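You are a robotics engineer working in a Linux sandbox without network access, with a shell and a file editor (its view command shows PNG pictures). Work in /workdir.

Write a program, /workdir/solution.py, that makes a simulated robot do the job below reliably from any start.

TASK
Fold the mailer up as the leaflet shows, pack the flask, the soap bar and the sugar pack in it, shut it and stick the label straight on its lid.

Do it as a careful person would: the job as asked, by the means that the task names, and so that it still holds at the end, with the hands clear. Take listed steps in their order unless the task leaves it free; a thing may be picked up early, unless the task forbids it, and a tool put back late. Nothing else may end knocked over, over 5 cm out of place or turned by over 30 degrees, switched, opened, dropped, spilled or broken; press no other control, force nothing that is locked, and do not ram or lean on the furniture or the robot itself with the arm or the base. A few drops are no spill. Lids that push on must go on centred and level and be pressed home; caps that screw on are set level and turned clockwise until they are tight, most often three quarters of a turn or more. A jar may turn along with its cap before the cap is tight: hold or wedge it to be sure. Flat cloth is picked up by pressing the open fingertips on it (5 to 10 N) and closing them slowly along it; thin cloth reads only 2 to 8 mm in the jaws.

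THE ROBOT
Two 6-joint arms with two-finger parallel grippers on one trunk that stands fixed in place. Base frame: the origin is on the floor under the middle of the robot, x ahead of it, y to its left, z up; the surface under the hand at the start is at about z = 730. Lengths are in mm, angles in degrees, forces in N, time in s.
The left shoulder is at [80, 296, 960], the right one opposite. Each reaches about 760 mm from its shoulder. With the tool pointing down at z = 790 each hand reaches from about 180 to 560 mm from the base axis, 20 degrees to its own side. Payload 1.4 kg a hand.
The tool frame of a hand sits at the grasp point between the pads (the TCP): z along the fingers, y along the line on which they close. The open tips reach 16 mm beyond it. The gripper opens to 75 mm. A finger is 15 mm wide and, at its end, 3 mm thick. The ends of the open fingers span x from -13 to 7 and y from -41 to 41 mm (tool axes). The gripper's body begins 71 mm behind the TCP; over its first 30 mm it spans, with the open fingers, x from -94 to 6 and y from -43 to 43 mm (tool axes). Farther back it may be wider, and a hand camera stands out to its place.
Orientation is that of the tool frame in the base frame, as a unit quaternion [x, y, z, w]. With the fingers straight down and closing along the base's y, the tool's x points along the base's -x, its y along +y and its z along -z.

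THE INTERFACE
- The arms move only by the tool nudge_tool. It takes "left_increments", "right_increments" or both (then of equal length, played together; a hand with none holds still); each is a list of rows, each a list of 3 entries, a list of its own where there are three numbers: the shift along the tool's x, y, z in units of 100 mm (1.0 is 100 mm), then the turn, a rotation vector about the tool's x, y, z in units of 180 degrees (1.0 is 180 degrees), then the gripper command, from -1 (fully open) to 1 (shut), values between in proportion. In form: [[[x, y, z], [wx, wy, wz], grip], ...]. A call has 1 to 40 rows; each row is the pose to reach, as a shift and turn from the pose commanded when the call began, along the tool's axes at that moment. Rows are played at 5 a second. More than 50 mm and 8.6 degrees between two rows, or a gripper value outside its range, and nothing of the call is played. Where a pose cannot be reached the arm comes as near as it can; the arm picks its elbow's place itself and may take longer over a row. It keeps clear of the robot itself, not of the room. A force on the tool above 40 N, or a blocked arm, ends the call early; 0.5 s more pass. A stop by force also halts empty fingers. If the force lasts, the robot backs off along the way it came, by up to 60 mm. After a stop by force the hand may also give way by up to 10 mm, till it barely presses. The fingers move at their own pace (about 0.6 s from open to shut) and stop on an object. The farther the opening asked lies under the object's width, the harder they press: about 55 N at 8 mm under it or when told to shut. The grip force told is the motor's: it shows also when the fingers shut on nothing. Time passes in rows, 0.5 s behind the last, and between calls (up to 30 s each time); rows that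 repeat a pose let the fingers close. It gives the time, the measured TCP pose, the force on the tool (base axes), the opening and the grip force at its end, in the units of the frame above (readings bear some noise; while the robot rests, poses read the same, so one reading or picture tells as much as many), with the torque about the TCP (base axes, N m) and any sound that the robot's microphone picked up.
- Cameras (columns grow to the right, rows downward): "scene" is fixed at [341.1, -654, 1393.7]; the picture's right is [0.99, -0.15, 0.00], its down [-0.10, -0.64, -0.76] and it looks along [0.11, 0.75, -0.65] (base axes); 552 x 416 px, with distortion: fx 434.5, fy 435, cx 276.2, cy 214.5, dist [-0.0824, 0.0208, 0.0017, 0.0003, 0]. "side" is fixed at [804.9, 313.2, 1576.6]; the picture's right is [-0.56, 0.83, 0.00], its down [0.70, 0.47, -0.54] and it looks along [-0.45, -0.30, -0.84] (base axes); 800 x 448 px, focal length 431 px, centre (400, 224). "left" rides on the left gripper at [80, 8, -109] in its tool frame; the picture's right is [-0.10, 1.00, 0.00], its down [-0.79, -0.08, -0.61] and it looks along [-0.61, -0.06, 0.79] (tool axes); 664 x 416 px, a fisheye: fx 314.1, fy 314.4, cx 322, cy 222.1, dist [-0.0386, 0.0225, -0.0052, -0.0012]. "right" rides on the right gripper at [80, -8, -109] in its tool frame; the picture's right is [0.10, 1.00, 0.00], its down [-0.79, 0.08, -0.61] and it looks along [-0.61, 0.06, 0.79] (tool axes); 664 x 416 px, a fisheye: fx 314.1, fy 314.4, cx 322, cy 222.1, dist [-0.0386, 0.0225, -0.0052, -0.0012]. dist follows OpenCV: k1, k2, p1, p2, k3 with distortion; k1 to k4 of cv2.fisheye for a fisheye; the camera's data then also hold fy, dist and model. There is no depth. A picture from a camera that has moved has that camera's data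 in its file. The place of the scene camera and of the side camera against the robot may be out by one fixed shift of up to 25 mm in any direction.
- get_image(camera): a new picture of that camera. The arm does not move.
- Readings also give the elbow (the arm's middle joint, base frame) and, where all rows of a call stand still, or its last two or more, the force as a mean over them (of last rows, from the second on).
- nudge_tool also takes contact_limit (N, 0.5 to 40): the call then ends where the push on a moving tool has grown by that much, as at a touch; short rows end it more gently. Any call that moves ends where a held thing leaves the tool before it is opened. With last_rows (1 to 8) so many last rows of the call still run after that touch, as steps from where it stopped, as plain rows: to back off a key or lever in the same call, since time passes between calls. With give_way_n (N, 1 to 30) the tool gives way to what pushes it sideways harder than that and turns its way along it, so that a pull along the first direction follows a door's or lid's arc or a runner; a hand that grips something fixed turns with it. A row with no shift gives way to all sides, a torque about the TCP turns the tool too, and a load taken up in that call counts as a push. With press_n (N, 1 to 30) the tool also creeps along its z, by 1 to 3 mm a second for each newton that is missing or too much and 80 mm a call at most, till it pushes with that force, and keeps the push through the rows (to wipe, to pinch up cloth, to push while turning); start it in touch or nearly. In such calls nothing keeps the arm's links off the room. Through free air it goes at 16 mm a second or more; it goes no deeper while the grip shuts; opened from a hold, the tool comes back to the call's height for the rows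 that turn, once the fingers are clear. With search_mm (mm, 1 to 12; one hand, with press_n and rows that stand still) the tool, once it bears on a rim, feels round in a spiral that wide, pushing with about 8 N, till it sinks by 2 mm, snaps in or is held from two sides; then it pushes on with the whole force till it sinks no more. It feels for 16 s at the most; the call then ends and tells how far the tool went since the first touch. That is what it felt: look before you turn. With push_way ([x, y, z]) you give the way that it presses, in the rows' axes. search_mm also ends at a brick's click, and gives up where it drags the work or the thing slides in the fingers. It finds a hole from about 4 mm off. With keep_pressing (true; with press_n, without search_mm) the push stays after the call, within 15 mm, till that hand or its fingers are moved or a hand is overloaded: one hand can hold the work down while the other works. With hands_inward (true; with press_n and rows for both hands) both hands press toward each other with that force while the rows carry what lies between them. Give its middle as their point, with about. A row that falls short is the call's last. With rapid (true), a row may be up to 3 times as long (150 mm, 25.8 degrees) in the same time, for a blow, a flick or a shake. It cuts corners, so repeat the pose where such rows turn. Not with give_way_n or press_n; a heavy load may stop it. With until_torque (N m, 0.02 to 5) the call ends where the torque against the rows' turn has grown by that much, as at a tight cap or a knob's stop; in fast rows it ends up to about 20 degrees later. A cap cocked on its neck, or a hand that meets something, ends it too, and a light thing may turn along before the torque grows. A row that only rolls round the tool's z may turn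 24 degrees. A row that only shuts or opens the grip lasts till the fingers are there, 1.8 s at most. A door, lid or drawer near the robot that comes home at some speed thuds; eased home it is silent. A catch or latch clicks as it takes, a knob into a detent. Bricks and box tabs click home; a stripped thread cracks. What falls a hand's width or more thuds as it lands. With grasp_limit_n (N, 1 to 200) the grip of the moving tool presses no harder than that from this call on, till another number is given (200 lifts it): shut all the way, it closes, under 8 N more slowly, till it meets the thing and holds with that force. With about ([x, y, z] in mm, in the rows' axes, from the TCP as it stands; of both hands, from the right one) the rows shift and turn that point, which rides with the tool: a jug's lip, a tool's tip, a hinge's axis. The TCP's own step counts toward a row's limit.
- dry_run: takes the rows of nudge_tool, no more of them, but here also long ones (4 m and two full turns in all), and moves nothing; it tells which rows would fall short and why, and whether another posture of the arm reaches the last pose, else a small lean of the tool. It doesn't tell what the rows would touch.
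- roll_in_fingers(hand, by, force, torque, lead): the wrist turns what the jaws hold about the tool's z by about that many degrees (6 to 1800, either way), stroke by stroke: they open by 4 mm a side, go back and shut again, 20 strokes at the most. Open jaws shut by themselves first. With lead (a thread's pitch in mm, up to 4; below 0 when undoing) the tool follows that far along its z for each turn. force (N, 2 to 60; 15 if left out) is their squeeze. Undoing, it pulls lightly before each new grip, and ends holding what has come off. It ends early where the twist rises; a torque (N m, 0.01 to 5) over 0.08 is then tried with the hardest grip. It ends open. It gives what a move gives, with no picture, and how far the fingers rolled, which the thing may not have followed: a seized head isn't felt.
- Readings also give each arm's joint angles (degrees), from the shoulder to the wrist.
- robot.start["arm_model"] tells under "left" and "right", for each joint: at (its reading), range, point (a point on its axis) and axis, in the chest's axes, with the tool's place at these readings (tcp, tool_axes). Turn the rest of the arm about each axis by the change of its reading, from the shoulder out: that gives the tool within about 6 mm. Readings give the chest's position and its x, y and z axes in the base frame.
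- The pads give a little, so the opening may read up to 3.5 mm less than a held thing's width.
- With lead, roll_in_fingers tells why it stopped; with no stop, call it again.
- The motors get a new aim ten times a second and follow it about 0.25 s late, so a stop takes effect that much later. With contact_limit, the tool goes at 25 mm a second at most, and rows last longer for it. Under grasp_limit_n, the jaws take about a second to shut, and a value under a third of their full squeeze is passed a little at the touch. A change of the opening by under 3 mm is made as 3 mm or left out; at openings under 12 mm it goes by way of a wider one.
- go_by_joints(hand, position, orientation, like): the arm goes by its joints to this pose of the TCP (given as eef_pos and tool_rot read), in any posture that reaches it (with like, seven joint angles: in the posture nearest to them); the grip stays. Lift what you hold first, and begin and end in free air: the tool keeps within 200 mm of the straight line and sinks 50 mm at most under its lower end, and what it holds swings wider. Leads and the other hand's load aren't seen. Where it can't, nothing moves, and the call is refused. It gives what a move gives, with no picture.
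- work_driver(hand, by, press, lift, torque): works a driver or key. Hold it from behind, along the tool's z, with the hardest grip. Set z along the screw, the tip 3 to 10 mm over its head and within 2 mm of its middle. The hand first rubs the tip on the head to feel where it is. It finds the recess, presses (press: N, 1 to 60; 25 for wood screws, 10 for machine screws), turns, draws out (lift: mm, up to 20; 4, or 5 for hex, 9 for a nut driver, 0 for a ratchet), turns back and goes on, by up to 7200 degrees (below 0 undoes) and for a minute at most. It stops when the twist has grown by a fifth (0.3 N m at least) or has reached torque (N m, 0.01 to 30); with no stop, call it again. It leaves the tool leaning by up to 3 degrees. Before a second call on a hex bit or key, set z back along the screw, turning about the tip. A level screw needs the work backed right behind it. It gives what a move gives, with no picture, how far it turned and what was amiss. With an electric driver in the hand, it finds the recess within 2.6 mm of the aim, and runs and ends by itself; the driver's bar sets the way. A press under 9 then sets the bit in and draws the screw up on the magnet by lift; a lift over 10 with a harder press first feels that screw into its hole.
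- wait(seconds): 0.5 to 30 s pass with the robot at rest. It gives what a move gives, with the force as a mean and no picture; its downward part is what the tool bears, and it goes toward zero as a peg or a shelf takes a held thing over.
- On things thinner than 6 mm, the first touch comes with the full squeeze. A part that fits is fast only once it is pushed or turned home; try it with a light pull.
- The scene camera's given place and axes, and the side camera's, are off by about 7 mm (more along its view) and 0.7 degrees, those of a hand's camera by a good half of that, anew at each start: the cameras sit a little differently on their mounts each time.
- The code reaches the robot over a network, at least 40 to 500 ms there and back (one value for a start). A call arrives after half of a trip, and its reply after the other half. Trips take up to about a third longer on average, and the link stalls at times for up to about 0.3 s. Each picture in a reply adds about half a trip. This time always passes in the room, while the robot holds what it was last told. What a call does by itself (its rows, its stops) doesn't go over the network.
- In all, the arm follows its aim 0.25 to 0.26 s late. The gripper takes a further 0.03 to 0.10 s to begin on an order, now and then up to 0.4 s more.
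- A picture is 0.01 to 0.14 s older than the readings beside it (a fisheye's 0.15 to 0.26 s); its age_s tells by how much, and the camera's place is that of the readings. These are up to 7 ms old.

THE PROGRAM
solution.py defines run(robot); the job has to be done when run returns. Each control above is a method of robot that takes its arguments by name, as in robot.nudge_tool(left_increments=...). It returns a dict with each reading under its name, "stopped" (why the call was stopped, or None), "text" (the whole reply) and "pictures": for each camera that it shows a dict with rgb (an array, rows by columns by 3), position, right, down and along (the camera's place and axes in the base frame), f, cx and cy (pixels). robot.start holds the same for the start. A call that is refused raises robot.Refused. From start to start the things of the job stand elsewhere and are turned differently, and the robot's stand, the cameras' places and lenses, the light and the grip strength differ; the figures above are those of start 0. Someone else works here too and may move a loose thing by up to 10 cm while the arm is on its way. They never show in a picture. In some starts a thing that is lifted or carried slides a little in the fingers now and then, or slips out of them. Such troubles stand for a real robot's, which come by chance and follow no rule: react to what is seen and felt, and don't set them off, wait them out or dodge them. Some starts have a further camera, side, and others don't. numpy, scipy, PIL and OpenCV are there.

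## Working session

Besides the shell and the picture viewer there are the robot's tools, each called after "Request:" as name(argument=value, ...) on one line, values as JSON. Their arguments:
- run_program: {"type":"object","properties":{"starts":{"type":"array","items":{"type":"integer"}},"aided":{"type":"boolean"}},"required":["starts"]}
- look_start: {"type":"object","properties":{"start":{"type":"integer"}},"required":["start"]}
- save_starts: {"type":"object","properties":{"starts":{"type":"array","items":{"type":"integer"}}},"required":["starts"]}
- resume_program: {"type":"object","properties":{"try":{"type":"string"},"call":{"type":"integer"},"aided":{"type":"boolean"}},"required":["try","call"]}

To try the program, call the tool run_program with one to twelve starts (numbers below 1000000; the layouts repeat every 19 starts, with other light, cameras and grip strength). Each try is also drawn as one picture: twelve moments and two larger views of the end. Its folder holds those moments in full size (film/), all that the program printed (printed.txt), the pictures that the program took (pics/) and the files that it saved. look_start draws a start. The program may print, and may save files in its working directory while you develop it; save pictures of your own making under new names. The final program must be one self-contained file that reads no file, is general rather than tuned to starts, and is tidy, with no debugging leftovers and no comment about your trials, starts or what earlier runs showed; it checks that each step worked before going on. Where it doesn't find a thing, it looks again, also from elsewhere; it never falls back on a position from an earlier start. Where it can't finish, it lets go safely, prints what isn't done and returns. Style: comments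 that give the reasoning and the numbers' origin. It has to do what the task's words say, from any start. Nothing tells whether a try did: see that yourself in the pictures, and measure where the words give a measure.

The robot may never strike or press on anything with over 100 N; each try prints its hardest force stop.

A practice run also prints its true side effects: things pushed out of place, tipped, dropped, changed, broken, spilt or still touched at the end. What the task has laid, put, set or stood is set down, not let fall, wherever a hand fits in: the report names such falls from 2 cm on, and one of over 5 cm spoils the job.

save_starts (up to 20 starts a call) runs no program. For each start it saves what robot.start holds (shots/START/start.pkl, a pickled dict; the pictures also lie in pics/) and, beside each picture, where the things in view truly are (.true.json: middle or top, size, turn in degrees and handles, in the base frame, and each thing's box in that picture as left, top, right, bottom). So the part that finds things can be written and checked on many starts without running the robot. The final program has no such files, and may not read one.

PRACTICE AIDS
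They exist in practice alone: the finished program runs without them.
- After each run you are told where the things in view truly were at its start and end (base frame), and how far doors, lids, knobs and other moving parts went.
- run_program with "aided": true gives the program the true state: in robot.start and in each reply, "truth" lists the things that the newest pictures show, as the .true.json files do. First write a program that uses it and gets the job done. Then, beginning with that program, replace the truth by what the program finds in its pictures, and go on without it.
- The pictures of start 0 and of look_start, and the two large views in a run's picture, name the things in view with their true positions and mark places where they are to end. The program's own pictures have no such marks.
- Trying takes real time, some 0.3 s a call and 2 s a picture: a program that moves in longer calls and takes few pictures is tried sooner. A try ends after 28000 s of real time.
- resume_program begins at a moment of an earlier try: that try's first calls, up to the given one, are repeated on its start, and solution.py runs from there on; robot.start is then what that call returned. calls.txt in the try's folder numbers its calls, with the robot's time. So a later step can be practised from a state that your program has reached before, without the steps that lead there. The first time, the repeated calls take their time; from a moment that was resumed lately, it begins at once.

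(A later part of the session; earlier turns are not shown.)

Request:
resume_program(try="063_start12", call=509, aided=true)

```text
start 12: the program ran to its end; ended at 1570 s after 92 calls; force stops 0; side effects: none; picture: runs/067_start12/film.png
truly, at the start (base frame, mm): mailer middle [333.0, 29.0, 731.0], turned -96.0 degrees; flask middle [311.0, 352.0, 740.0], turned 73.0 degrees; mailer inside top [337.0, 28.0, 733.0], turned -96.0 degrees; soap bar middle [614.0, 364.0, 740.0], turned 105.0 degrees; sugar pack middle [465.0, 290.0, 740.0], turned -25.0 degrees; label middle [519.0, -341.0, 805.0], turned -88.0 degrees; mailer left inner wall middle [355.0, 231.0, 731.0], turned to 0.0 degrees (shut 90.0, open 0.0); mailer right front ear middle [231.0, -87.0, 731.0], turned to -0.0 degrees (shut 90.0, open 0.0); mailer right outer wall middle [318.0, -106.0, 731.0], turned to -0.0 degrees (shut 90.0, open 0.0); mailer front wall middle [243.0, 38.0, 731.0], turned to 0.0 degrees (shut 90.0, open 0.0); mailer left wall top middle [351.0, 197.0, 731.0], turned to 0.0 degrees (shut 90.0, open 0.0); mailer right wall top middle [315.0, -140.0, 731.0], turned to 0.0 degrees (shut 90.0, open 0.0); mailer right inner wall middle [311.0, -174.0, 731.0], turned to 0.0 degrees (shut 90.0, open 0.0); mailer left outer wall middle [347.0, 163.0, 731.0], turned to -0.0 degrees (shut 90.0, open 0.0); mailer right back ear middle [408.0, -106.0, 731.0], turned to 0.0 degrees (shut 90.0, open 0.0); mailer back wall middle [423.0, 19.0, 731.0], turned to -0.0 degrees (shut 90.0, open 0.0)
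truly, at the end (base frame, mm): mailer middle [285.0, 0.0, 731.0], turned -95.0 degrees; flask middle [311.0, 352.0, 740.0], turned 73.0 degrees; mailer inside top [289.0, -1.0, 733.0], turned -95.0 degrees; soap bar middle [614.0, 364.0, 740.0], turned 105.0 degrees; sugar pack middle [465.0, 290.0, 740.0], turned -25.0 degrees; label middle [519.0, -341.0, 805.0], turned -88.0 degrees; mailer lid middle [323.0, -4.0, 849.0], turned to 18.6 degrees (shut 90.0, open 0.0); mailer tuck flap middle [281.0, 0.0, 918.0], turned to 37.5 degrees (shut 90.0, open 0.0); mailer left lid wing middle [309.0, 89.0, 841.0], turned to 93.1 degrees (shut 90.0, open 0.0); mailer back wall middle [343.0, -5.0, 763.0], turned to 91.1 degrees (shut 90.0, open 0.0); mailer right lid wing middle [314.0, -119.0, 849.0], turned to -1.4 degrees (shut 90.0, open 0.0); mailer left wall top middle [293.0, 99.0, 795.0], turned to 80.5 degrees (shut 90.0, open 0.0); mailer right wall top middle [277.0, -100.0, 795.0], turned to 81.9 degrees (shut 90.0, open 0.0); mailer left back ear middle [325.0, 97.0, 761.0], turned to 89.5 degrees (shut 90.0, open 0.0); mailer left inner wall middle [293.0, 96.0, 765.0], turned to 98.8 degrees (shut 90.0, open 0.0); mailer front wall middle [226.0, 4.0, 763.0], turned to 90.0 degrees (shut 90.0, open 0.0)
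truly, parts that move: mailer left inner wall turns from 90 (shut) to 0 (open) degrees: 0 at the start, 0 to 99 on the way, 98.8 at the end; mailer right front ear turns from 90 (shut) to 0 (open) degrees: -0 at the start, -0 to 89.5 on the way, 89.5 at the end; mailer right outer wall turns from 90 (shut) to 0 (open) degrees: -0 at the start, -0 to 89.6 on the way, 89.6 at the end; mailer front wall turns from 90 (shut) to 0 (open) degrees: 0 at the start, 0 to 90.6 on the way, 90 at the end; mailer left wall top turns from 90 (shut) to 0 (open) degrees: 0 at the start, 0 to 80.5 on the way, 80.5 at the end; mailer right wall top turns from 90 (shut) to 0 (open) degrees: 0 at the start, 0 to 81.9 on the way, 81.9 at the end; mailer right inner wall turns from 90 (shut) to 0 (open) degrees: 0 at the start, 0 to 98.9 on the way, 97.4 at the end; mailer left outer wall turns from 90 (shut) to 0 (open) degrees: -0 at the start, -0 to 89.6 on the way, 89.6 at the end
```

```bash
cd /workdir && python3 tools/lg.py 67 520
```

```text
[520] look right 154 301 [388 5 -92] {} M377,2,733 -91 t1 lfe=90
[521] r [85 88 244][85 47 245] f0.1 
[522] r [65 89 230][65 49 231] f0.1 
[523] r [44 88 215][44 47 216] f0.1 
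[524] r [44 69 216][44 67 216] f56.0 M376,3,733 -92 t1
[525] r [44 52 210][44 50 209] f55.7 M378,5,732 -92 t1 tf=30
[526] r [42 65 218][42 34 201] f0.1 M378,3,732 -92 t1
[527] r [94 50 257][94 20 240] f0.0 
[528] look right 157 285 [388 5 -92] {'tuck': 30} 
[528] the tuck (50, -135, 1) 1.0
[530] look right 84 181 [389 6 -92] {} M378,3,732 -91 t1
[531] r [50 128 219][50 84 221] f0.0 
[532] r [56 79 205][55 36 208] f0.0 M371,3,731 -95 llw=2 tf=41
[533] r [55 73 200][54 30 202] f0.1 tf=56
[534] r [51 78 195][50 34 194] f0.0 M371,3,732 -95 tf=65
[535] r [43 102 181][43 58 177] f0.1 M371,2,732 -94 tf=34
[536] r [42 103 176][42 60 171] f0.1 M371,2,731 -94 rbe=90 tf=38
[537] r [47 73 153] f43.3 M373,1,732 -93 l=-2 tf=35
[539] r [54 105 211][53 35 207] f0.1 M360,-5,736 -96 t1
[540] look right 108 266 [374 11 -95] {'tuck': 105, 'lid': 0} M361,-5,735 -96 t1
[540] MARK tuck
[540] the right wing (164, 190, 1) 0.81
[542] look right 0 356 [374 11 -95] {} M372,-3,735 -91 t3
[552] look right 0 237 [374 11 -95] {'right wing': 94, 'lid': 0} M373,2,732 -92 t1 rfe=90 rlw=3
[554] MARK wing
[557] the front wall (18,) 0.7
[559] look right 0 278 [386 6 -93] {} M370,-1,731 -93 rlw=-1
[564] the left wing (170, -18, 1) 0.8
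[576] look left 159 286 [386 6 -93] {'left wing': 94, 'lid': 0} M372,-2,731 -92 llw=93
[582] MARK wings
[582] the lid (-1, 0) 1.0
[585] look left 100 185 [382 2 -93] {} 
[586] l [0 110 179] f42.5 M373,-2,737 -93 t6 l=1 tf=55
[587] l [1 104 163] f43.1 M373,-2,740 -93 t8 l=3 tf=72
[588] l [1 72 163] f43.5 M372,-1,731 -93 l=7 tf=60
[589] l [1 44 156] f42.9 bw=91 l=20 tf=45
[590] l [1 18 141] f43.3 l=34 rlw=-2 tf=38
[591] l [0 3 135] f42.9 M369,0,733 -92 t1 l=39 rlw=-5
[592] l [1 -11 125] f43.7 M321,3,732 -91 l=32 riw=97 rlw=-1 rwt=82
[593] l [3 -20 115] f43.0 M314,0,731 -92 l=33
[594] l [3 -28 100] f43.7 M306,0,732 -92
[595] l [4 -26 90] f43.0 M300,0,731 -92
[596] l [4 -25 88] f42.3 M299,0,731 -92 l=30
[597] look right 0 336 [382 2 -93] {} 
[598] look scene 0 358 [382 2 -93] {} 
[599] l [5 -25 88] f42.5 
[600] l [5 -25 89] f42.6 
[601] l [1 -34 127] f43.9 M285,0,731 -95 l=19
[601]   File "solution.py", line 1470, in experiment
    b.park('left'); b.look('left', 5); b.look('scene')
  File "solution.py", line 920, in travel
    raise Failure(f'the {hand} hand finds no free way')
<run_path>.Failure: the left hand finds no free way
[601] MARK end
```

```bash
cd /workdir && cat >> tools/lib.py <<'E'
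def force(b,hand,told,q,point=TIP):
    a=b.arms[hand]; T,p,ax=a.chain(q); J=np.cross(ax,apply(T,point)-p)/1000; tau=np.radians(told-q)*STIFFNESS; w=1/(np.radians(a.lag.mean(0))*STIFFNESS)
    return np.linalg.lstsq(J*w[:,None],tau*w,rcond=None)[0]
def stiffness(b,hand,q,point=TIP):
    a=b.arms[hand]; T,p,ax=a.chain(q); J=np.cross(ax,apply(T,point)-p)/1000; return J.T@np.diag(1/STIFFNESS)@J*1000
E
cat > /tmp/t1.py <<'E'
import sys; sys.path.insert(0,'/workdir/tools')
from lib import *
b=up(bot_from('63','end')); S=states('67'); R=b.tracker.M[:3,:3]
for n,h in [(532,'right'),(533,'right'),(534,'right'),(535,'right'),(586,'left'),(588,'left'),(589,'left'),(590,'left')]:
    ex=S[n+1][1][h]; print(n,(ex['told']-ex['q']).round(1),force(b,h,ex['told'],ex['q'])@R, round(S[n][0]['tuck']))
print(R.T@stiffness(b,'right',S[535][1]['right']['q'])@R)
for pitch,flip in [(55,1),(70,1),(85,1),(70,-1)]:
  print(pitch,flip)
  for ang in (0,60,120,150,165):
    T=b.pinch_pose('tuck',(55,275),-90-pitch,flip,{'tuck':ang})
    print('   ',ang,why(b,'right',T,3,None,b.card({'tuck':ang})),nearest(b,'right',T,3,{'tuck':ang},3))
E
python3 /tmp/t1.py
```

```text
532 [ 1.1 -1.1  0.8  2.8 -0.7  1.2] [-1.27 -2.4  -2.08] 41
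533 [ 1.3 -0.4  2.2  2.1  0.8  0.9] [-3.1  -1.04 -7.55] 56
534 [1.  0.8 2.4 2.1 1.9 0.5] [-3.21  0.18 -9.23] 65
535 [ 0.1  2.5  2.4  3.8  1.7 -0.2] [-1.3   0.02 -8.1 ] 34
586 [ 0.   2.7  1.8 -1.2 -1.3  0.3] [ 0.86  2.98 -3.4 ] 55
588 [ 0.2  1.5  2.5  4.1 -3.2  2.6] [-0.72 -1.79 -5.52] 60
589 [ 0.1  1.3  1.9  3.2 -2.8  2.1] [-0.66 -1.35 -4.71] 45
590 [ 0.3 -0.3  1.7  2.6 -2.5  1.4] [-0.42 -2.03 -2.87] 38
[[ 4.69  0.2  -2.38]
 [ 0.2   7.25  2.16]
 [-2.38  2.16  4.78]]
55 1
    0 r q[ 20  26  91  40  43 -58]  tuck:0[-2, 2, -19] lid:27[6, -2, 16] right wing:52[6, -2, 4]
    60 r q[ 31   7 150 -46  67 -74] joint=23 tuck:0[-2, -1, -19] lid:27[6, 2, 16] right wing:49[6, 7, -2]
    120 r q[  31   72  139 -137   68 -108] joint=-51 plat=22 table=27 card=-3 front:-0[-94, 42, -73] tuck:0[-2, 2, -19] right top:7[-61, 43, -85]
    150 r q[  25   89  109 -145   56 -120] joint=-59 table=-60 card=-19 right outer:-17[-44, 0, -100] right top:-17[-44, 0, -100] right inner:-10[-44, 0, -100]
    165 r q[  23   96   92 -146   50 -123] joint=-60 table=-89 card=-19 right outer:-17[-44, 0, -100] right back ear:-13[-44, 0, -100] right top:-10[-44, 0, -100]
70 1
    0 r q[ 16  24 104  17  29 -51] joint=25 tuck:0[-11, -1, 10] lid:28[6, -2, 16] right wing:45[86, -8, -117]
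    60 r q[ 22  15 149 -57  45 -74] joint=24 tuck:0[-11, 1, 10] lid:28[6, 1, 16] right wing:45[6, 8, -19]
    120 r q[  23   66  140 -129   45 -108] joint=-43 card=-0 tuck:0[-11, 1, 10] right top:2[-94, 42, -72] right inner:2[-94, 42, -72]
    150 r q[  19   81  117 -138   38 -122] joint=-52 table=-22 card=-2 right top:0[-61, 24, -60] right inner:0[-61, 24, -60] right front ear:0[-94, -25, -73]
    165 r q[  17   87  103 -139   34 -128] joint=-53 table=-47 card=-3 right wing:-1[-44, 26, -49] lid:-1[-2, 14, -19] back:-0[-94, 42, -73]
85 1
    0 r q[ 13  26 119 -33  18 -21] joint=14 card=21 tuck:0[-8, -1, 4] right wing:24[86, -8, -117] lid:30[6, -1, 16]
    60 r q[ 16  26 144 -72  25 -67] joint=14 tuck:0[-8, -1, 4] lid:30[6, 2, 16] right wing:37[7, 9, -28]
    120 r q[  16   57  138 -110   25 -114] joint=-24 card=9 tuck:0[-8, 2, 4] right wing:12[6, 40, -60] right top:16[-94, 40, -60]
    150 r q[  15   68  125 -115   22 -137] joint=-29 card=-2 right wing:0[-27, 42, -73] tuck:0[-8, -1, 4] right outer:0[-78, 26, -49]
    165 r q[  14   72  117 -115   20 -149] joint=-33 table=20 card=-1 lid:-1[-25, 17, -27] right top:-0[-78, -2, -49] right outer:-0[-78, -2, -49]
70 -1
    0 r q[ 11  32 111  10  27 121] joint=-5 card=4 right wing:-1[-90, 2, -55] tuck:0[-6, -1, 16] lid:10[-38, -1, -19]
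    60 r q[ 13  32 135 -56  36 102] joint=14 card=-1 tuck:0[-6, -2, 16] right wing:2[-77, -24, -60] lid:10[-37, 2, -19]
    120 r q[  13   56  131 -113   36   76] joint=-27 card=-2 right wing:-0[-46, -9, -27] tuck:0[-6, 1, 16] lid:2[-38, -14, -19]
    150 r q[  12   67  118 -131   33   65] joint=-45 table=10 card=-4 right wing:-1[-44, 0, -100] lid:-1[-38, -8, -19] tuck:0[-6, -1, 16]
    165 r q[  12   72  110 -138   30   61] joint=-52 table=-6 card=-7 right wing:-5[-44, 0, -100] lid:-0[-20, -7, -2] tuck:0[-6, -1, 16]
```

```bash
cd /workdir && python3 - <<'E'
s=open('src/fold.py').read()
i=s.index("    def fold_flap("); j=s.index("    def push_lid(")
s=s[:i]+'''    # The front fingertip's way over a flap: how far beyond the crease and ahead of the lid it is (mm),
    # and its push in these two directions (N). The creases take about 0.3 and 0.1 N m.
    TUCK = ((75, 30, 0, 0), (45, 35, 0, 0), (25, 39, -1, 0.5), (12, 43, -4, 1), (0, 45, -7, 0.5), (-15, 44, -9, 0), (-34, 42, -7, 0))
    WING = ((72, -18, 0, 0), (40, -18, 0, 0), (35, 20, -1.3, 2.2), (20, 35, -2.2, 1.3), (0, 40, -2.5, 0), (-20, 35, -2.2, -1.3), (-38, 35, 0, 0))

    def fold_flap(self, hand, name, grips, way, peak):
        """One finger pushes a flap over and the jaws slide astride the fold; closing, they bring it to the peak angle.
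        A grip is the place along the crease, and the fingers' heading and flip."""
        panel, width, depth = PANELS[name], 44, 38
        shut = CARD + depth * np.tan(np.radians(180 - peak))

        def place(along, heading, flip, beyond, ahead, opening=width):
            spot = panel.at + beyond * panel.out + along * np.abs(panel.axis)
            return self.lid_pose(spot[:2], heading, flip, ahead - opening / 2)

        def rating(*grip):
            return self.rate(hand, [(place(*grip, *way[k][:2]), width) for k in (0, 1, -1)], self.posture(other(hand)),
                             [self.card()] * 2 + [self.card({name: 140})])

        grip = self.choose(grips, rating, f'the {name}')
        self.travel(hand, place(*grip, *way[0][:2]), width)
        self.look(hand, moved=2)
        lid = panel_poses(self.tracker.M, self.tracker.angles)['lid'][:3, :3]
        for beyond, ahead, outwards, forwards in way[1:]:
            self.go(hand, place(*grip, beyond, ahead), speed=6, push=lid @ (outwards * panel.out + forwards * UP))
        self.go(hand, place(*grip, -depth, shut - CARD / 2, shut), opening=[shut if peak < 180 else 0], speed=5, grasp_limit_n=200, hold=4)
        self.dwell()
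        self.go(hand, place(*grip, -20, 45, 70), place(*grip, 25, 50, 70), opening=[70, 70], speed=8)

    def fold_tuck(self, hand):
        """A push from behind would move the soft arms sooner than this long crease, so the flap is first turned in a pinch."""
        s = SIDES[hand]

        def place(pitch, angle):
            return self.pinch_pose('tuck', (s * 50, 275), -90 - s * pitch, s, {'tuck': angle})

        def rating(pitch):
            return self.rate(hand, [(place(pitch, 0) @ pose([0, 0, -65]), 40), (place(pitch, 82), 3)], self.posture(other(hand)))

        pitch, = self.choose([(55,), (45,), (35,)], rating, 'the tuck flap')
        self.pinch(hand, lambda: place(pitch, 0))
        self.go(hand, *[place(pitch, angle) for angle in (20, 40, 60, 82)], speed=8)
        self.dwell()
        self.go(hand, place(pitch, 64), place(pitch, 46), speed=8)
        self.let_go(hand)
        self.look(hand, moved=4, changed={'tuck': 46})
        self.robot.mark('half')
        self.fold_flap(hand, 'tuck', [(s * 50, -90 - s * pitch, s) for pitch in (40, 50, 60)], self.TUCK, 180)
        self.look(hand, moved=4, changed={'tuck': 105, 'lid': 0})

    def fold_wing(self, side):
        s = SIDES[side]
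        self.fold_flap(side, side + ' wing', [(Y, 90 + s * (90 + slope), flip * s) for Y, slope, flip in
                                              ((164, 10, 1), (164, 20, 1), (170, 18, -1))], self.WING, 159)
        self.look(side, moved=4, changed={side + ' wing': 94, 'lid': 0})

'''+s[j:]
open('src/fold.py','w').write(s)
s=open('exp/h4.py').read()
s=s.replace("d.verbose = False\n","d.verbose = False\n    if not MOCK and now(d)['tuck'] < 90: return\n")
open('exp/h4.py','w').write(s)
E
python3 tools/build.py h4 63 end && python3 tools/mock.py
```

```text
resume 063_start12 call 509
[512] the lid (168, 40, 1) 0.28
[518] the tuck flap (35,) 0.22
[530] the tuck (50, -130, 1) 1.0
[542] the right wing (164, 200, 1) 0.88
[559] the front wall (34,) 1.0
[566] the left wing (164, -20, -1) 0.88
[584] the lid (-1, 0) 1.0
mock ok, calls 96, 10 s
```

Request:
resume_program(try="063_start12", call=509, aided=true)

```text
start 12: the program ran to its end; ended at 1394 s after 33 calls; force stops 0; side effects: po box lid is still touched; po box left dust is still touched; picture: runs/068_start12/film.png
truly, at the start (base frame, mm): mailer middle [333.0, 29.0, 731.0], turned -96.0 degrees; flask middle [311.0, 352.0, 740.0], turned 73.0 degrees; mailer inside top [337.0, 28.0, 733.0], turned -96.0 degrees; soap bar middle [614.0, 364.0, 740.0], turned 105.0 degrees; sugar pack middle [465.0, 290.0, 740.0], turned -25.0 degrees; label middle [519.0, -341.0, 805.0], turned -88.0 degrees; mailer left inner wall middle [355.0, 231.0, 731.0], turned to 0.0 degrees (shut 90.0, open 0.0); mailer right front ear middle [231.0, -87.0, 731.0], turned to -0.0 degrees (shut 90.0, open 0.0); mailer right outer wall middle [318.0, -106.0, 731.0], turned to -0.0 degrees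 (shut 90.0, open 0.0); mailer front wall middle [243.0, 38.0, 731.0], turned to 0.0 degrees (shut 90.0, open 0.0); mailer left wall top middle [351.0, 197.0, 731.0], turned to 0.0 degrees (shut 90.0, open 0.0); mailer right wall top middle [315.0, -140.0, 731.0], turned to 0.0 degrees (shut 90.0, open 0.0); mailer right inner wall middle [311.0, -174.0, 731.0], turned to 0.0 degrees (shut 90.0, open 0.0); mailer left outer wall middle [347.0, 163.0, 731.0], turned to -0.0 degrees (shut 90.0, open 0.0); mailer right back ear middle [408.0, -106.0, 731.0], turned to 0.0 degrees (shut 90.0, open 0.0); mailer back wall middle [423.0, 19.0, 731.0], turned to -0.0 degrees (shut 90.0, open 0.0)
truly, at the end (base frame, mm): mailer middle [373.0, 1.0, 735.0], turned -91.0 degrees; flask middle [311.0, 352.0, 740.0], turned 73.0 degrees; mailer inside top [377.0, 1.0, 736.0], turned -91.0 degrees; soap bar middle [614.0, 364.0, 740.0], turned 105.0 degrees; sugar pack middle [465.0, 290.0, 740.0], turned -25.0 degrees; label middle [519.0, -341.0, 805.0], turned -88.0 degrees; mailer left lid wing middle [440.0, 116.0, 852.0], turned to -0.1 degrees (shut 90.0, open 0.0); mailer tuck flap middle [435.0, 0.0, 936.0], turned to 16.4 degrees (shut 90.0, open 0.0); mailer left wall top middle [378.0, 101.0, 798.0], turned to 80.3 degrees (shut 90.0, open 0.0); mailer lid middle [439.0, 0.0, 852.0], turned to -0.0 degrees (shut 90.0, open 0.0); mailer left back ear middle [409.0, 101.0, 763.0], turned to 89.5 degrees (shut 90.0, open 0.0); mailer left inner wall middle [376.0, 98.0, 768.0], turned to 98.9 degrees (shut 90.0, open 0.0); mailer left outer wall middle [376.0, 105.0, 766.0], turned to 89.6 degrees (shut 90.0, open 0.0); mailer right lid wing middle [438.0, -115.0,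 852.0], turned to -0.8 degrees (shut 90.0, open 0.0); mailer back wall middle [434.0, 0.0, 763.0], turned to 89.7 degrees (shut 90.0, open 0.0); mailer right wall top middle [375.0, -99.0, 798.0], turned to 80.4 degrees (shut 90.0, open 0.0)
truly, parts that move: mailer left inner wall turns from 90 (shut) to 0 (open) degrees: 0 at the start, 0 to 99 on the way, 98.9 at the end; mailer right front ear turns from 90 (shut) to 0 (open) degrees: -0 at the start, -0 to -0 on the way, -0 at the end; mailer right outer wall turns from 90 (shut) to 0 (open) degrees: -0 at the start, -0 to 89.6 on the way, 89.6 at the end; mailer front wall turns from 90 (shut) to 0 (open) degrees: 0 at the start, 0 to 90.1 on the way, 90.1 at the end; mailer left wall top turns from 90 (shut) to 0 (open) degrees: 0 at the start, 0 to 80.3 on the way, 80.3 at the end; mailer right wall top turns from 90 (shut) to 0 (open) degrees: 0 at the start, 0 to 80.4 on the way, 80.4 at the end; mailer right inner wall turns from 90 (shut) to 0 (open) degrees: 0 at the start, 0 to 98.9 on the way, 98.8 at the end; mailer left outer wall turns from 90 (shut) to 0 (open) degrees: -0 at the start, -0 to 89.6 on the way, 89.6 at the end
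```

```bash
cd /workdir && python3 tools/lg.py 68 523
```

```text
[523] r [45 87 214][45 47 215] f0.1 
[524] r [45 69 213][45 66 213] f56.1 M374,2,733 -92 t1
[525] r [43 36 186][43 35 183] f55.4 M376,5,732 -92 t1 llw=2 tf=81
[527] r [46 46 202][46 44 201] f56.1 M375,3,734 -92 t2 tf=47
[528] r [46 58 218][46 32 193] f0.0 M376,1,733 -91 t2
[529] r [79 21 265][79 -4 240] f0.0 M376,1,733 -91 t1
[530] look right 148 321 [385 1 -91] {'tuck': 46} fw=92 lfe=90
[530] MARK half
[530] the tuck (50, -130, 1) 1.0
[532] look right 0 234 [385 1 -91] {} fw=90
[533] r [50 70 226][50 26 226] f0.1 
[534] r [50 61 202][50 17 203] f0.2 
[535] r [51 65 188][51 20 189] f0.6 M377,2,732 -92 rbe=90
[536] r [51 66 183][51 22 183] f0.1 M376,2,732 -92
[537] r [49 74 180][49 30 178] f0.1 M373,0,738 -89 t6 llw=-1 l=2
[538] r [46 87 179][46 43 174] f0.1 M370,-2,747 -86 t15 llw=-3 l=8
[539] r [50 64 153][50 62 153] f55.9 M369,3,737 -92 t5 llw=1 l=5 tf=4
[541] r [49 82 204][49 11 204] f0.1 M373,1,735 -91 t3 tf=16
[542] look right 0 307 [385 1 -91] {'tuck': 105, 'lid': 0} 
[542] MARK tuck
[542] MARK end
```

```bash
cd /workdir && python3 - <<'E'
s=open('src/fold.py').read()
s=s.replace("(s * 50, 275)","(s * 50, 285)")
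s=s.replace('''        self.dwell()
        self.go(hand, place(pitch, 64), place(pitch, 46), speed=8)
        self.let_go(hand)
        self.look(hand, moved=4, changed={'tuck': 46})
''','''
        # The wrist turns no further. The lower finger gives way, and the upper one's tip goes on along the arc.
        def onward(angle):
            return pose(apply(place(pitch, angle), TIP), place(pitch, 82)[:3, :3]) @ pose([0, s * 14, -16])

        for angle, force in ((82, 5), (100, 7.5), (122, 10)):
            self.go(hand, onward(angle), opening=[31], speed=5, push=-force * UP, point=[0, -s * 15, 16])
        self.dwell()
        self.go(hand, onward(95), speed=6, push=-3 * UP, hold=0)
        self.go(hand, onward(55), speed=6)
        self.let_go(hand, 45)
        self.look(hand, moved=4, changed={'tuck': 70})
''')
s=s.replace("TUCK = ((75, 30, 0, 0), (45, 35, 0, 0), (25, 39, -1, 0.5), (12, 43, -4, 1), (0, 45, -7, 0.5), (-15, 44, -9, 0), (-34, 42, -7, 0))",
"TUCK = ((70, 38, 0, 0), (25, 38, 0, 0), (10, 39, -2, 0), (0, 40, -4.5, 0), (-15, 40, -7.5, 0), (-34, 38, -7, 0))")
open('src/fold.py','w').write(s)
E
python3 tools/build.py h4 63 end && python3 tools/mock.py | grep -v 'the '
```

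```text
resume 063_start12 call 509
[526] BAD right ['fold_tuck:1334', 'experiment:1472'] {'plat': -3, 'joint': -2}
  File "solution.py", line 1334, in fold_tuck
    self.go(hand, onward(angle), opening=[31], speed=5, push=-force * UP, point=[0, -s * 15, 16])
  File "solution.py", line 1460, in went
    go(b, h, *a, **k); d = b.robot
  File "solution.py", line 817, in go
```

Request:
resume_program(try="063_start12", call=509, aided=true)

```text
start 12: the program ran to its end; ended at 1332 s after 17 calls; force stops 0; side effects: po box lid is still touched; po box flap is still touched; po box left dust is still touched; picture: runs/069_start12/film.png
truly, at the start (base frame, mm): mailer middle [333.0, 29.0, 731.0], turned -96.0 degrees; flask middle [311.0, 352.0, 740.0], turned 73.0 degrees; mailer inside top [337.0, 28.0, 733.0], turned -96.0 degrees; soap bar middle [614.0, 364.0, 740.0], turned 105.0 degrees; sugar pack middle [465.0, 290.0, 740.0], turned -25.0 degrees; label middle [519.0, -341.0, 805.0], turned -88.0 degrees; mailer left inner wall middle [355.0, 231.0, 731.0], turned to 0.0 degrees (shut 90.0, open 0.0); mailer right front ear middle [231.0, -87.0, 731.0], turned to -0.0 degrees (shut 90.0, open 0.0); mailer right outer wall middle [318.0, -106.0, 731.0], turned to -0.0 degrees (shut 90.0, open 0.0); mailer front wall middle [243.0, 38.0, 731.0], turned to 0.0 degrees (shut 90.0, open 0.0); mailer left wall top middle [351.0, 197.0, 731.0], turned to 0.0 degrees (shut 90.0, open 0.0); mailer right wall top middle [315.0, -140.0, 731.0], turned to 0.0 degrees (shut 90.0, open 0.0); mailer right inner wall middle [311.0, -174.0, 731.0], turned to 0.0 degrees (shut 90.0, open 0.0); mailer left outer wall middle [347.0,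 163.0, 731.0], turned to -0.0 degrees (shut 90.0, open 0.0); mailer right back ear middle [408.0, -106.0, 731.0], turned to 0.0 degrees (shut 90.0, open 0.0); mailer back wall middle [423.0, 19.0, 731.0], turned to -0.0 degrees (shut 90.0, open 0.0)
truly, at the end (base frame, mm): mailer middle [377.0, 2.0, 732.0], turned -92.0 degrees; flask middle [311.0, 352.0, 740.0], turned 73.0 degrees; mailer inside top [381.0, 2.0, 733.0], turned -92.0 degrees; soap bar middle [614.0, 364.0, 740.0], turned 105.0 degrees; sugar pack middle [465.0, 290.0, 740.0], turned -25.0 degrees; label middle [519.0, -341.0, 805.0], turned -88.0 degrees; mailer left lid wing middle [442.0, 115.0, 853.0], turned to 1.3 degrees (shut 90.0, open 0.0); mailer tuck flap middle [410.0, 1.0, 911.0], turned to 87.3 degrees (shut 90.0, open 0.0); mailer left wall top middle [382.0, 102.0, 795.0], turned to 80.3 degrees (shut 90.0, open 0.0); mailer lid middle [437.0, 0.0, 852.0], turned to 0.3 degrees (shut 90.0, open 0.0); mailer left back ear middle [415.0, 101.0, 762.0], turned to 89.5 degrees (shut 90.0, open 0.0); mailer right lid wing middle [433.0, -116.0, 853.0], turned to -0.9 degrees (shut 90.0, open 0.0); mailer left inner wall middle [382.0, 98.0, 765.0], turned to 98.9 degrees (shut 90.0, open 0.0); mailer left outer wall middle [382.0, 105.0, 763.0], turned to 89.6 degrees (shut 90.0, open 0.0); mailer right wall top middle [373.0, -98.0, 795.0], turned to 80.4 degrees (shut 90.0, open 0.0); mailer back wall middle [437.0, 0.0, 763.0], turned to 89.6 degrees (shut 90.0, open 0.0)
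truly, parts that move: mailer left inner wall turns from 90 (shut) to 0 (open) degrees: 0 at the start, 0 to 99 on the way, 98.9 at the end; mailer right front ear turns from 90 (shut) to 0 (open) degrees: -0 at the start, -0 to -0 on the way, -0 at the end; mailer right outer wall turns from 90 (shut) to 0 (open) degrees: -0 at the start, -0 to 89.6 on the way, 89.6 at the end; mailer front wall turns from 90 (shut) to 0 (open) degrees: 0 at the start, 0 to 90.1 on the way, 90.1 at the end; mailer left wall top turns from 90 (shut) to 0 (open) degrees: 0 at the start, 0 to 80.3 on the way, 80.3 at the end; mailer right wall top turns from 90 (shut) to 0 (open) degrees: 0 at the start, 0 to 80.4 on the way, 80.4 at the end; mailer right inner wall turns from 90 (shut) to 0 (open) degrees: 0 at the start, 0 to 98.9 on the way, 98.8 at the end; mailer left outer wall turns from 90 (shut) to 0 (open) degrees: -0 at the start, -0 to 89.6 on the way, 89.6 at the end
```

```bash
cd /workdir && python3 tools/lg.py 69 523
```

```text
[523] r [45 85 224][45 45 225] f0.1 
[524] r [45 67 223][45 64 223] f55.9 M375,3,732 -92 t1
[525] r [46 24 187][46 24 185] f55.4 M378,2,732 -93 tf=81
[526] r [46 23 182][46 17 151] f2.4 M377,2,732 -92 tf=87
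[526]   File "solution.py", line 1472, in experiment
    b.hold_lid('left'); b.fold_tuck('right'); d.mark('tuck'); d.verbose = False
  File "solution.py", line 817, in go
    raise Failure(f'the {hand} hand cannot reach that far (joints {worst.round()})')
<run_path>.Failure: the right hand cannot reach that far (joints [53 33 156 -89 112 -82])
[526] MARK end
```

```bash
cd /workdir && python3 - <<'E'
s=open('src/fold.py').read()
s=s.replace("(place(pitch, 82), 3)]","(place(pitch, 75), 3)]").replace("(20, 40, 60, 82)]","(20, 40, 60)]").replace("place(pitch, 82)[:3, :3]","place(pitch, 60)[:3, :3]").replace("((82, 5), (100, 7.5)","((70, 3), (85, 5.5), (100, 7.5)")
open('src/fold.py','w').write(s)
E
python3 tools/build.py h4 63 end && python3 tools/mock.py
```

```text
resume 063_start12 call 509
[512] the lid (168, 40, 1) 0.28
[518] the tuck flap (55,) 0.94
[535] the tuck (50, -130, 1) 1.0
[546] the right wing (164, 200, 1) 0.88
[563] the front wall (34,) 1.0
[570] the left wing (164, -20, -1) 0.88
[588] the lid (-1, 0) 1.0
mock ok, calls 100, 10 s
```

Request:
resume_program(try="063_start12", call=509, aided=true)

```text
start 12: the program ran to its end; ended at 1583 s after 100 calls; force stops 0; side effects: none; picture: runs/070_start12/film.png
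truly, at the start (base frame, mm): mailer middle [333.0, 29.0, 731.0], turned -96.0 degrees; flask middle [311.0, 352.0, 740.0], turned 73.0 degrees; mailer inside top [337.0, 28.0, 733.0], turned -96.0 degrees; soap bar middle [614.0, 364.0, 740.0], turned 105.0 degrees; sugar pack middle [465.0, 290.0, 740.0], turned -25.0 degrees; label middle [519.0, -341.0, 805.0], turned -88.0 degrees; mailer left inner wall middle [355.0, 231.0, 731.0], turned to 0.0 degrees (shut 90.0, open 0.0); mailer right front ear middle [231.0, -87.0, 731.0], turned to -0.0 degrees (shut 90.0, open 0.0); mailer right outer wall middle [318.0, -106.0, 731.0], turned to -0.0 degrees (shut 90.0, open 0.0); mailer front wall middle [243.0, 38.0, 731.0], turned to 0.0 degrees (shut 90.0, open 0.0); mailer left wall top middle [351.0, 197.0, 731.0], turned to 0.0 degrees (shut 90.0, open 0.0); mailer right wall top middle [315.0, -140.0, 731.0], turned to 0.0 degrees (shut 90.0, open 0.0); mailer right inner wall middle [311.0, -174.0, 731.0], turned to 0.0 degrees (shut 90.0, open 0.0); mailer left outer wall middle [347.0, 163.0, 731.0], turned to -0.0 degrees (shut 90.0, open 0.0); mailer right back ear middle [408.0, -106.0, 731.0], turned to 0.0 degrees (shut 90.0, open 0.0); mailer back wall middle [423.0, 19.0, 731.0], turned to -0.0 degrees (shut 90.0, open 0.0)
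truly, at the end (base frame, mm): mailer middle [287.0, 8.0, 731.0], turned -92.0 degrees; flask middle [311.0, 352.0, 740.0], turned 73.0 degrees; mailer inside top [291.0, 8.0, 733.0], turned -92.0 degrees; soap bar middle [614.0, 364.0, 740.0], turned 105.0 degrees; sugar pack middle [465.0, 290.0, 740.0], turned -25.0 degrees; label middle [519.0, -341.0, 805.0], turned -88.0 degrees; mailer left lid wing middle [308.0, 98.0, 842.0], turned to 93.0 degrees (shut 90.0, open 0.0); mailer left wall top middle [290.0, 108.0, 795.0], turned to 80.4 degrees (shut 90.0, open 0.0); mailer right lid wing middle [301.0, -85.0, 842.0], turned to 89.5 degrees (shut 90.0, open 0.0); mailer left outer wall middle [290.0, 112.0, 763.0], turned to 89.6 degrees (shut 90.0, open 0.0); mailer left inner wall middle [290.0, 105.0, 765.0], turned to 98.9 degrees (shut 90.0, open 0.0); mailer left front ear middle [258.0, 109.0, 762.0], turned to 89.5 degrees (shut 90.0, open 0.0); mailer right wall top middle [283.0, -92.0, 795.0], turned to 81.1 degrees (shut 90.0, open 0.0); label feeder middle [578.0, -338.0, 767.0], turned -88.0 degrees; mailer right outer wall middle [283.0, -95.0, 763.0], turned to 89.6 degrees (shut 90.0, open 0.0); mailer right inner wall middle [283.0, -88.0, 765.0], turned to 98.2 degrees (shut 90.0, open 0.0)
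truly, parts that move: mailer left inner wall turns from 90 (shut) to 0 (open) degrees: 0 at the start, 0 to 99 on the way, 98.9 at the end; mailer right front ear turns from 90 (shut) to 0 (open) degrees: -0 at the start, -0 to 89.7 on the way, 89.7 at the end; mailer right outer wall turns from 90 (shut) to 0 (open) degrees: -0 at the start, -0 to 89.6 on the way, 89.6 at the end; mailer front wall turns from 90 (shut) to 0 (open) degrees: 0 at the start, 0 to 91.2 on the way, 89.9 at the end; mailer left wall top turns from 90 (shut) to 0 (open) degrees: 0 at the start, 0 to 80.4 on the way, 80.4 at the end; mailer right wall top turns from 90 (shut) to 0 (open) degrees: 0 at the start, 0 to 81.1 on the way, 81.1 at the end; mailer right inner wall turns from 90 (shut) to 0 (open) degrees: 0 at the start, 0 to 98.9 on the way, 98.2 at the end; mailer left outer wall turns from 90 (shut) to 0 (open) degrees: -0 at the start, -0 to 89.7 on the way, 89.6 at the end
```

```bash
cd /workdir && python3 tools/lg.py 70 524
```

```text
[524] r [43 68 226][43 65 227] f56.0 M375,3,733 -92 t1
[525] r [43 28 204][43 26 202] f55.8 M376,4,732 -92 t1 tf=59
[526] r [43 29 202][42 12 175] f1.2 
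[527] r [43 25 188][43 8 161] f2.3 tf=79
[528] r [65 -3 107][68 -24 85] f0.1 M377,3,732 -91 t1 rbe=90 rfe=90
[529] r [66 -8 80][70 -31 59] f0.0 M377,3,732 -91
[531] r [57 10 146][58 -10 122] f0.0 tf=62
[532] r [44 31 208][44 14 182] f0.2 tf=46
[533] r [44 34 212][44 10 174] f0.1 M377,2,733 -91 t1 tf=41
[534] r [95 4 241][95 -20 202] f0.0 M377,1,734 -91 t1 tf=47
[535] look right 154 309 [387 2 -90] {'tuck': 70} 
[535] MARK half
[535] the tuck (50, -130, 1) 1.0
[537] look right 123 170 [388 2 -91] {} 
[538] r [49 76 204][49 31 206] f0.0 M377,3,732 -91 tf=65
[539] r [51 71 186][51 26 188] f0.0 tf=87
[540] r [52 69 174][52 24 176] f0.1 tf=104
[541] r [57 63 150][57 21 154] f0.5 M377,3,732 -92 tf=128
[542] r [57 64 131][57 21 134] f2.5 tf=135
[543] r [59 62 135][59 52 136] f56.0 M374,-2,738 -92 t1 l=-2 tf=172
[545] r [53 89 200][53 19 203] f0.1 M377,1,733 -91 t1 tf=104
[546] look right 135 180 [388 2 -91] {'tuck': 105, 'lid': 0} 
[546] MARK tuck
[546] the right wing (164, 200, 1) 0.88
[558] look right 118 255 [393 -1 -92] {'right wing': 94, 'lid': 0} M376,1,733 -91 t1 rlw=90
[560] MARK wing
[563] look scene 0 383 [390 6 -91] {} M376,1,731 -91
[563] the front wall (34,) 1.0
[565] look right 0 373 [390 6 -91] {} 
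[570] the left wing (164, -20, -1) 0.88
[582] look left 119 243 [396 10 -90] {'left wing': 94, 'lid': 0} M377,1,732 -91 llw=93
[588] MARK wings
[588] the lid (-1, 0) 1.0
[590] look left 96 151 [387 5 -92] {} M377,1,731 -91 tf=101
[591] l [0 109 157] f37.5 
[592] l [0 108 154] f38.1 M377,1,732 -91
[593] l [1 72 150] f38.7 M377,1,731 -91 bw=91 l=15
[594] l [1 43 137] f37.9 l=31
[595] l [-1 20 133] f38.1 M364,3,733 -92 t1 l=34
[596] l [-3 4 127] f37.9 M343,5,732 -93
[597] l [-2 -7 128] f38.4 M328,6,732 -94 l=29
[598] l [-0 -21 116] f38.2 M329,6,731 -94 l=36
[599] l [2 -29 98] f38.4 M291,8,731 -92 l=26
[600] l [2 -37 93] f38.4 M291,8,732 -92
[601] l [2 -32 92] f38.3 M291,8,735 -92 t3
[602] look right 0 383 [387 5 -92] {} 
[603] look scene 0 331 [387 5 -92] {} 
[604] l [2 -32 92] f38.2 
[605] l [2 -31 93] f38.3 
[606] l [1 -35 127] f38.3 M287,8,731 -92 l=18
[608] look left 0 397 [387 5 -92] {} 
[609] look scene 0 326 [387 5 -92] {} 
[609] MARK end
```

```bash
cd /workdir && cat > /tmp/t1.py <<'E'
import sys; sys.path.insert(0,'/workdir/tools')
from lib import *
b=up(bot_from('63','end')); S=states('70')
for n in list(range(547,560))+list(range(571,584)):
    h='right' if n<565 else 'left'; set_state(b,S[n+1][1]); a=S[n][0]
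    print(n,S[n][3][:4],apply(inv(b.tracker.M)@b.arms[h].true_pose(),TIP).round(),S[n][2].get(h+'_grip_width'),[round(a[k]) for k in (h+' wing','tuck','lid')])
E
python3 /tmp/t1.py; python3 - <<'E'
import pickle
L=pickle.load(open('/workdir/runs/070_start12/log.pkl','rb'))
T={}
for l in L:
    for t in l[2].get('truth') or []: T[t['name']]=t
for k in ('mailer tuck flap','mailer lid','mailer right lid wing','mailer front wall','mailer right inner wall','flask','label'): print(T[k])
E
```

```text
547 nudg [164. 101. 101.] 44.2 [-1, 104, -2]
548 get_ [164.  98. 100.] None [-1, 104, -2]
549 nudg [135. 100. 100.] 44.2 [-1, 104, -2]
550 nudg [130.  63. 101.] 43.8 [15, 104, -2]
551 nudg [112.  47. 105.] 43.8 [54, 104, -2]
552 nudg [ 92.  43. 108.] 44.2 [94, 104, -2]
553 nudg [ 68.  51. 112.] 44.2 [128, 104, -2]
554 nudg [ 56.  46. 107.] 44.2 [132, 104, -2]
555 nudg [ 55.  53. 106.] 17.6 [158, 104, -2]
556 wait [ 55.  53. 105.] 17.6 [158, 104, -2]
557 nudg [114.  46. 104.] 70.1 [90, 104, -2]
558 get_ [111.  45. 104.] None [90, 104, -2]
559 nudg [111.  45. 104.] 70.1 [90, 104, -1]
571 nudg [-165.  100.  107.] 44.5 [0, 104, -1]
572 get_ [-165.  100.  106.] None [0, 104, -1]
573 nudg [-134.   99.  102.] 44.5 [0, 104, -1]
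574 nudg [-128.   64.  104.] 44.2 [17, 104, -1]
575 nudg [-114.   47.  107.] 44.2 [57, 104, -1]
576 nudg [-92.  41. 108.] 44.5 [97, 104, 1]
577 nudg [-72.  47. 109.] 44.5 [124, 104, -1]
578 nudg [-58.  46. 107.] 44.5 [137, 104, -1]
579 nudg [-57.  52. 106.] 17.3 [158, 104, -1]
580 wait [-57.  53. 107.] 17.3 [158, 104, -1]
581 nudg [-115.   44.  105.] 70.1 [93, 104, -1]
582 get_ [-109.   40.  105.] None [93, 104, -1]
583 nudg [-109.   40.  105.] 70.1 [93, 104, -1]
{'name': 'mailer tuck flap', 'centre': [284.0, 8.0, 889.0], 'handles': [[266.0, 9.0, 879.0]], 'moves': 'turns', 'axis': [-0.04, -1.0, 0.0], 'pivot': [308.0, 7.0, 903.0], 'now': 101.2, 'shut_open': [90.0, 0.0]}
{'name': 'mailer lid', 'centre': [327.0, 7.0, 849.0], 'moves': 'turns', 'axis': [-0.04, -1.0, 0.0], 'pivot': [345.0, 6.0, 794.0], 'now': 18.2, 'shut_open': [90.0, 0.0]}
{'name': 'mailer right lid wing', 'centre': [301.0, -85.0, 842.0], 'handles': [[276.0, -84.0, 846.0]], 'moves': 'turns', 'axis': [0.32, -0.01, -0.95], 'pivot': [324.0, -85.0, 847.0], 'now': 89.5, 'shut_open': [90.0, 0.0]}
{'name': 'mailer front wall', 'centre': [228.0, 10.0, 763.0], 'moves': 'turns', 'axis': [0.04, 1.0, 0.0], 'pivot': [228.0, 10.0, 731.0], 'now': 89.9, 'shut_open': [90.0, 0.0]}
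{'name': 'mailer right inner wall', 'centre': [283.0, -88.0, 765.0], 'handles': [[283.0, -88.0, 741.0]], 'moves': 'turns', 'axis': [-1.0, 0.04, 0.0], 'pivot': [283.0, -89.0, 796.0], 'now': 98.2, 'shut_open': [90.0, 0.0]}
{'name': 'flask', 'centre': [311.0, 352.0, 740.0], 'size': [93.0, 44.0, 20.0], 'yaw': 73.0, 'tilt': 0, 'foot_top_z': [730.0, 750.0]}
{'name': 'label', 'centre': [519.0, -341.0, 805.0], 'size': [85.0, 46.0, 0.0], 'yaw': -88.0, 'tilt': 0, 'foot_top_z': [805.0, 806.0]}
```

```bash
cd /workdir && python3 - <<'E'
s=open('src/fold.py').read()
i=s.index("        # The wrist turns no further."); j=s.index("        self.robot.mark('half')\n")
s=s[:i-1]+'''        self.dwell()
        self.go(hand, place(pitch, 62), place(pitch, 46), speed=8)
        self.let_go(hand)
        self.look(hand, moved=4, changed={'tuck': 46})
'''+s[j:].replace("        self.robot.mark('half')\n","")
s=s.replace("(place(pitch, 75), 3)]","(place(pitch, 80), 3)]").replace("(20, 40, 60)]","(20, 40, 60, 80)]").replace("(s * 50, 285)","(s * 50, 275)")
s=s.replace("TUCK = ((70, 38, 0, 0), (25, 38, 0, 0), (10, 39, -2, 0), (0, 40, -4.5, 0), (-15, 40, -7.5, 0), (-34, 38, -7, 0))",
"TUCK = ((70, 30, 0, 0), (38, 30, 0, 0), (25, 36, 0, 0), (10, 39, -2, 0), (0, 40, -4.5, 0), (-15, 40, -7.5, 0), (-30, 38, -5, 0))")
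s=s.replace("place(*grip, -20, 45, 70), place(*grip, 25, 50, 70), opening=[70, 70]","place(*grip, -30, 65, 75), place(*grip, 25, 65, 75), opening=[75, 75]").replace("self.WING, 159","self.WING, 162")
i=s.index("    def push_lid(")
s=s[:i]+'''    # Shutting: the lid's angle, the hand's lean towards the front, its opening and its downward push (N).
    SHUT = ((10, 45, 75, 8), (20, 45, 75, 6), (30, 42, 75, 4), (40, 35, 70, 3), (43, 10, 55, 2.5), (45, 10, 31, 2.5),
            (55, 20, 31, 2.5), (63, 28, 31, 2.5), (71, 35, 31, 2.5), (73, -10, 60, 2.5), (90, -10, 60, 3))

    def push_lid(self, hand):
        """The rear pad draws the lid's top edge forwards, pressing down so that the box neither slides nor tips.
        Half way, the front finger nips the tuck flap inwards, till it has passed the front wall's rim."""
        s, start = SIDES[hand], self.tracker.angles['lid']

        def place(way, angle, lean, opening):
            R = rot('x', lean) @ upright(-90 + way * 90)
            # The fingertip lies 30 mm behind the edge; as long as the lid is steeper than the finger, the pad is on the edge.
            behind = 30 * (angle > lean)
            pad = [0, np.sign(R[1, 1]) * opening / 2, 16 - 30 + behind]
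            lid = panel_poses(np.eye(4), {'back': 90, 'lid': angle})['lid']
            return self.at(apply(lid, [0, PANELS['tuck'].at[1] - behind, 0]), R, pad), opening, pad

        def rating(way):
            return self.rate(hand, [place(way, *step[:3])[:2] for step in self.SHUT[::2]])

        way, = self.choose([(s,), (-s,)], rating, 'the lid')
        self.travel(hand, pose(40 * UP) @ place(way, start, 45, 75)[0], 75)
        self.look(hand, moved=2)
        self.go(hand, place(way, start, 45, 75)[0], speed=8)
        for angle, lean, opening, force in self.SHUT:
            T, _, pad = place(way, max(angle, start), lean, opening)
            self.go(hand, T, opening=[opening], speed=6, push=-force * UP, point=pad)
'''
open('src/fold.py','w').write(s)
s=open('exp/h4.py').read()
s=s.replace("b.look('right'); b.look('scene')\n","b.look('right', 10); b.look('scene')\n")
open('exp/h4.py','w').write(s)
E
python3 tools/build.py h4 63 end && python3 tools/mock.py; grep -n '\] l \[' /tmp/mock/log.txt | tail -15 | head -12| cut -c1-56
```

```text
resume 063_start12 call 509
[512] the lid (168, 40, 1) 0.28
[518] the tuck flap (35,) 0.7
[530] the tuck (50, -130, 1) 1.0
[542] the right wing (164, 200, 1) 0.88
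[559] the front wall (34,) 1.0
[566] the left wing (164, -20, -1) 0.88
[584] the lid (-1,) 1.0
  File "solution.py", line 1477, in experiment
    b.push_lid('left')
  File "solution.py", line 1362, in push_lid
    self.travel(hand, pose(40 * UP) @ place(way, start, 45, 75)[0], 75)
  File "solution.py", line 920, in travel
    raise Failure(f'the {hand} hand finds no free way')
sol.Failure: the left hand finds no free way

6:[515] l [-113.2   81.3  142.7][-113.2   41.3  143.3] f
7:[516] l [-94.   81.1 126.7][-94.   41.1 127.3] f0.0 M[
8:[517] l [-74.8  80.9 110.8][-74.7  40.9 111.4] f0.0 M[
9:[518] l [-74.8  80.9 110.8][-74.7  40.9 111.4] f0.0 M[
```

```bash
cd /workdir && python3 - <<'E'
s=open('src/fold.py').read()
s=s.replace('''        self.travel(hand, pose(40 * UP) @ place(way, start, 45, 75)[0], 75)
        self.look(hand, moved=2)
        self.go(hand, place(way, start, 45, 75)[0], speed=8)
''','''        self.travel(hand, pose(18 * UP) @ place(way, start, 45, 75)[0] @ pose([0, 0, -75]), 75)
        self.look(hand, moved=2)
        T = place(way, start, 45, 75)[0]
        self.go(hand, pose(18 * UP) @ T @ pose([0, 0, 13]), T, speed=8)
''')
open('src/fold.py','w').write(s)
E
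python3 tools/build.py h4 63 end && python3 tools/mock.py | tail -3; grep -n '\] l \[' /tmp/mock/log.txt | tail -15 | head -12| cut -c1-56
```

```text
resume 063_start12 call 509
[566] the left wing (164, -20, -1) 0.88
[584] the lid (-1,) 1.0
mock ok, calls 97, 12 s
42:[587] l [  0.9  28.2 106.1][  0.9  81.2 159.2] f0.0 M
43:[588] l [ -0.7   9.2 103.7][ -0.7  62.3 156.7] f0.0 M
44:[589] l [ -0.6 -10.3  98.8][ -0.7  42.8 151.7] f0.0 M
45:[590] l [ -0.7 -32.3  92.4][ -0.8  23.5 142.6] f0.0 M
46:[591] l [ -1.  -53.5  88.8][ -1.    8.  131.8] f0.0 M
47:[592] l [  0.5 -60.2 117.4][  0.6   8.8 129.6] f0.0 M
48:[593] l [  0.6 -43.1 118.7][  0.6  11.  128.3] f0.0 M
49:[594] l [ -0.6 -38.6 103.7][ -0.6  -9.5 114.3] f0.0 M
50:[595] l [ -0.6 -43.1  89.7][ -0.6 -15.8 104.2] f0.0 M
51:[596] l [ -0.4 -45.9  75.9][ -0.5 -20.5  93.7] f0.0 M
52:[597] l [  0.5 -67.5  99.1][  0.6 -36.9  93.7] f0.0 M
53:[598] l [ -0.4 -84.5  76.9][ -0.5 -25.3  66.5] f0.0 M
```

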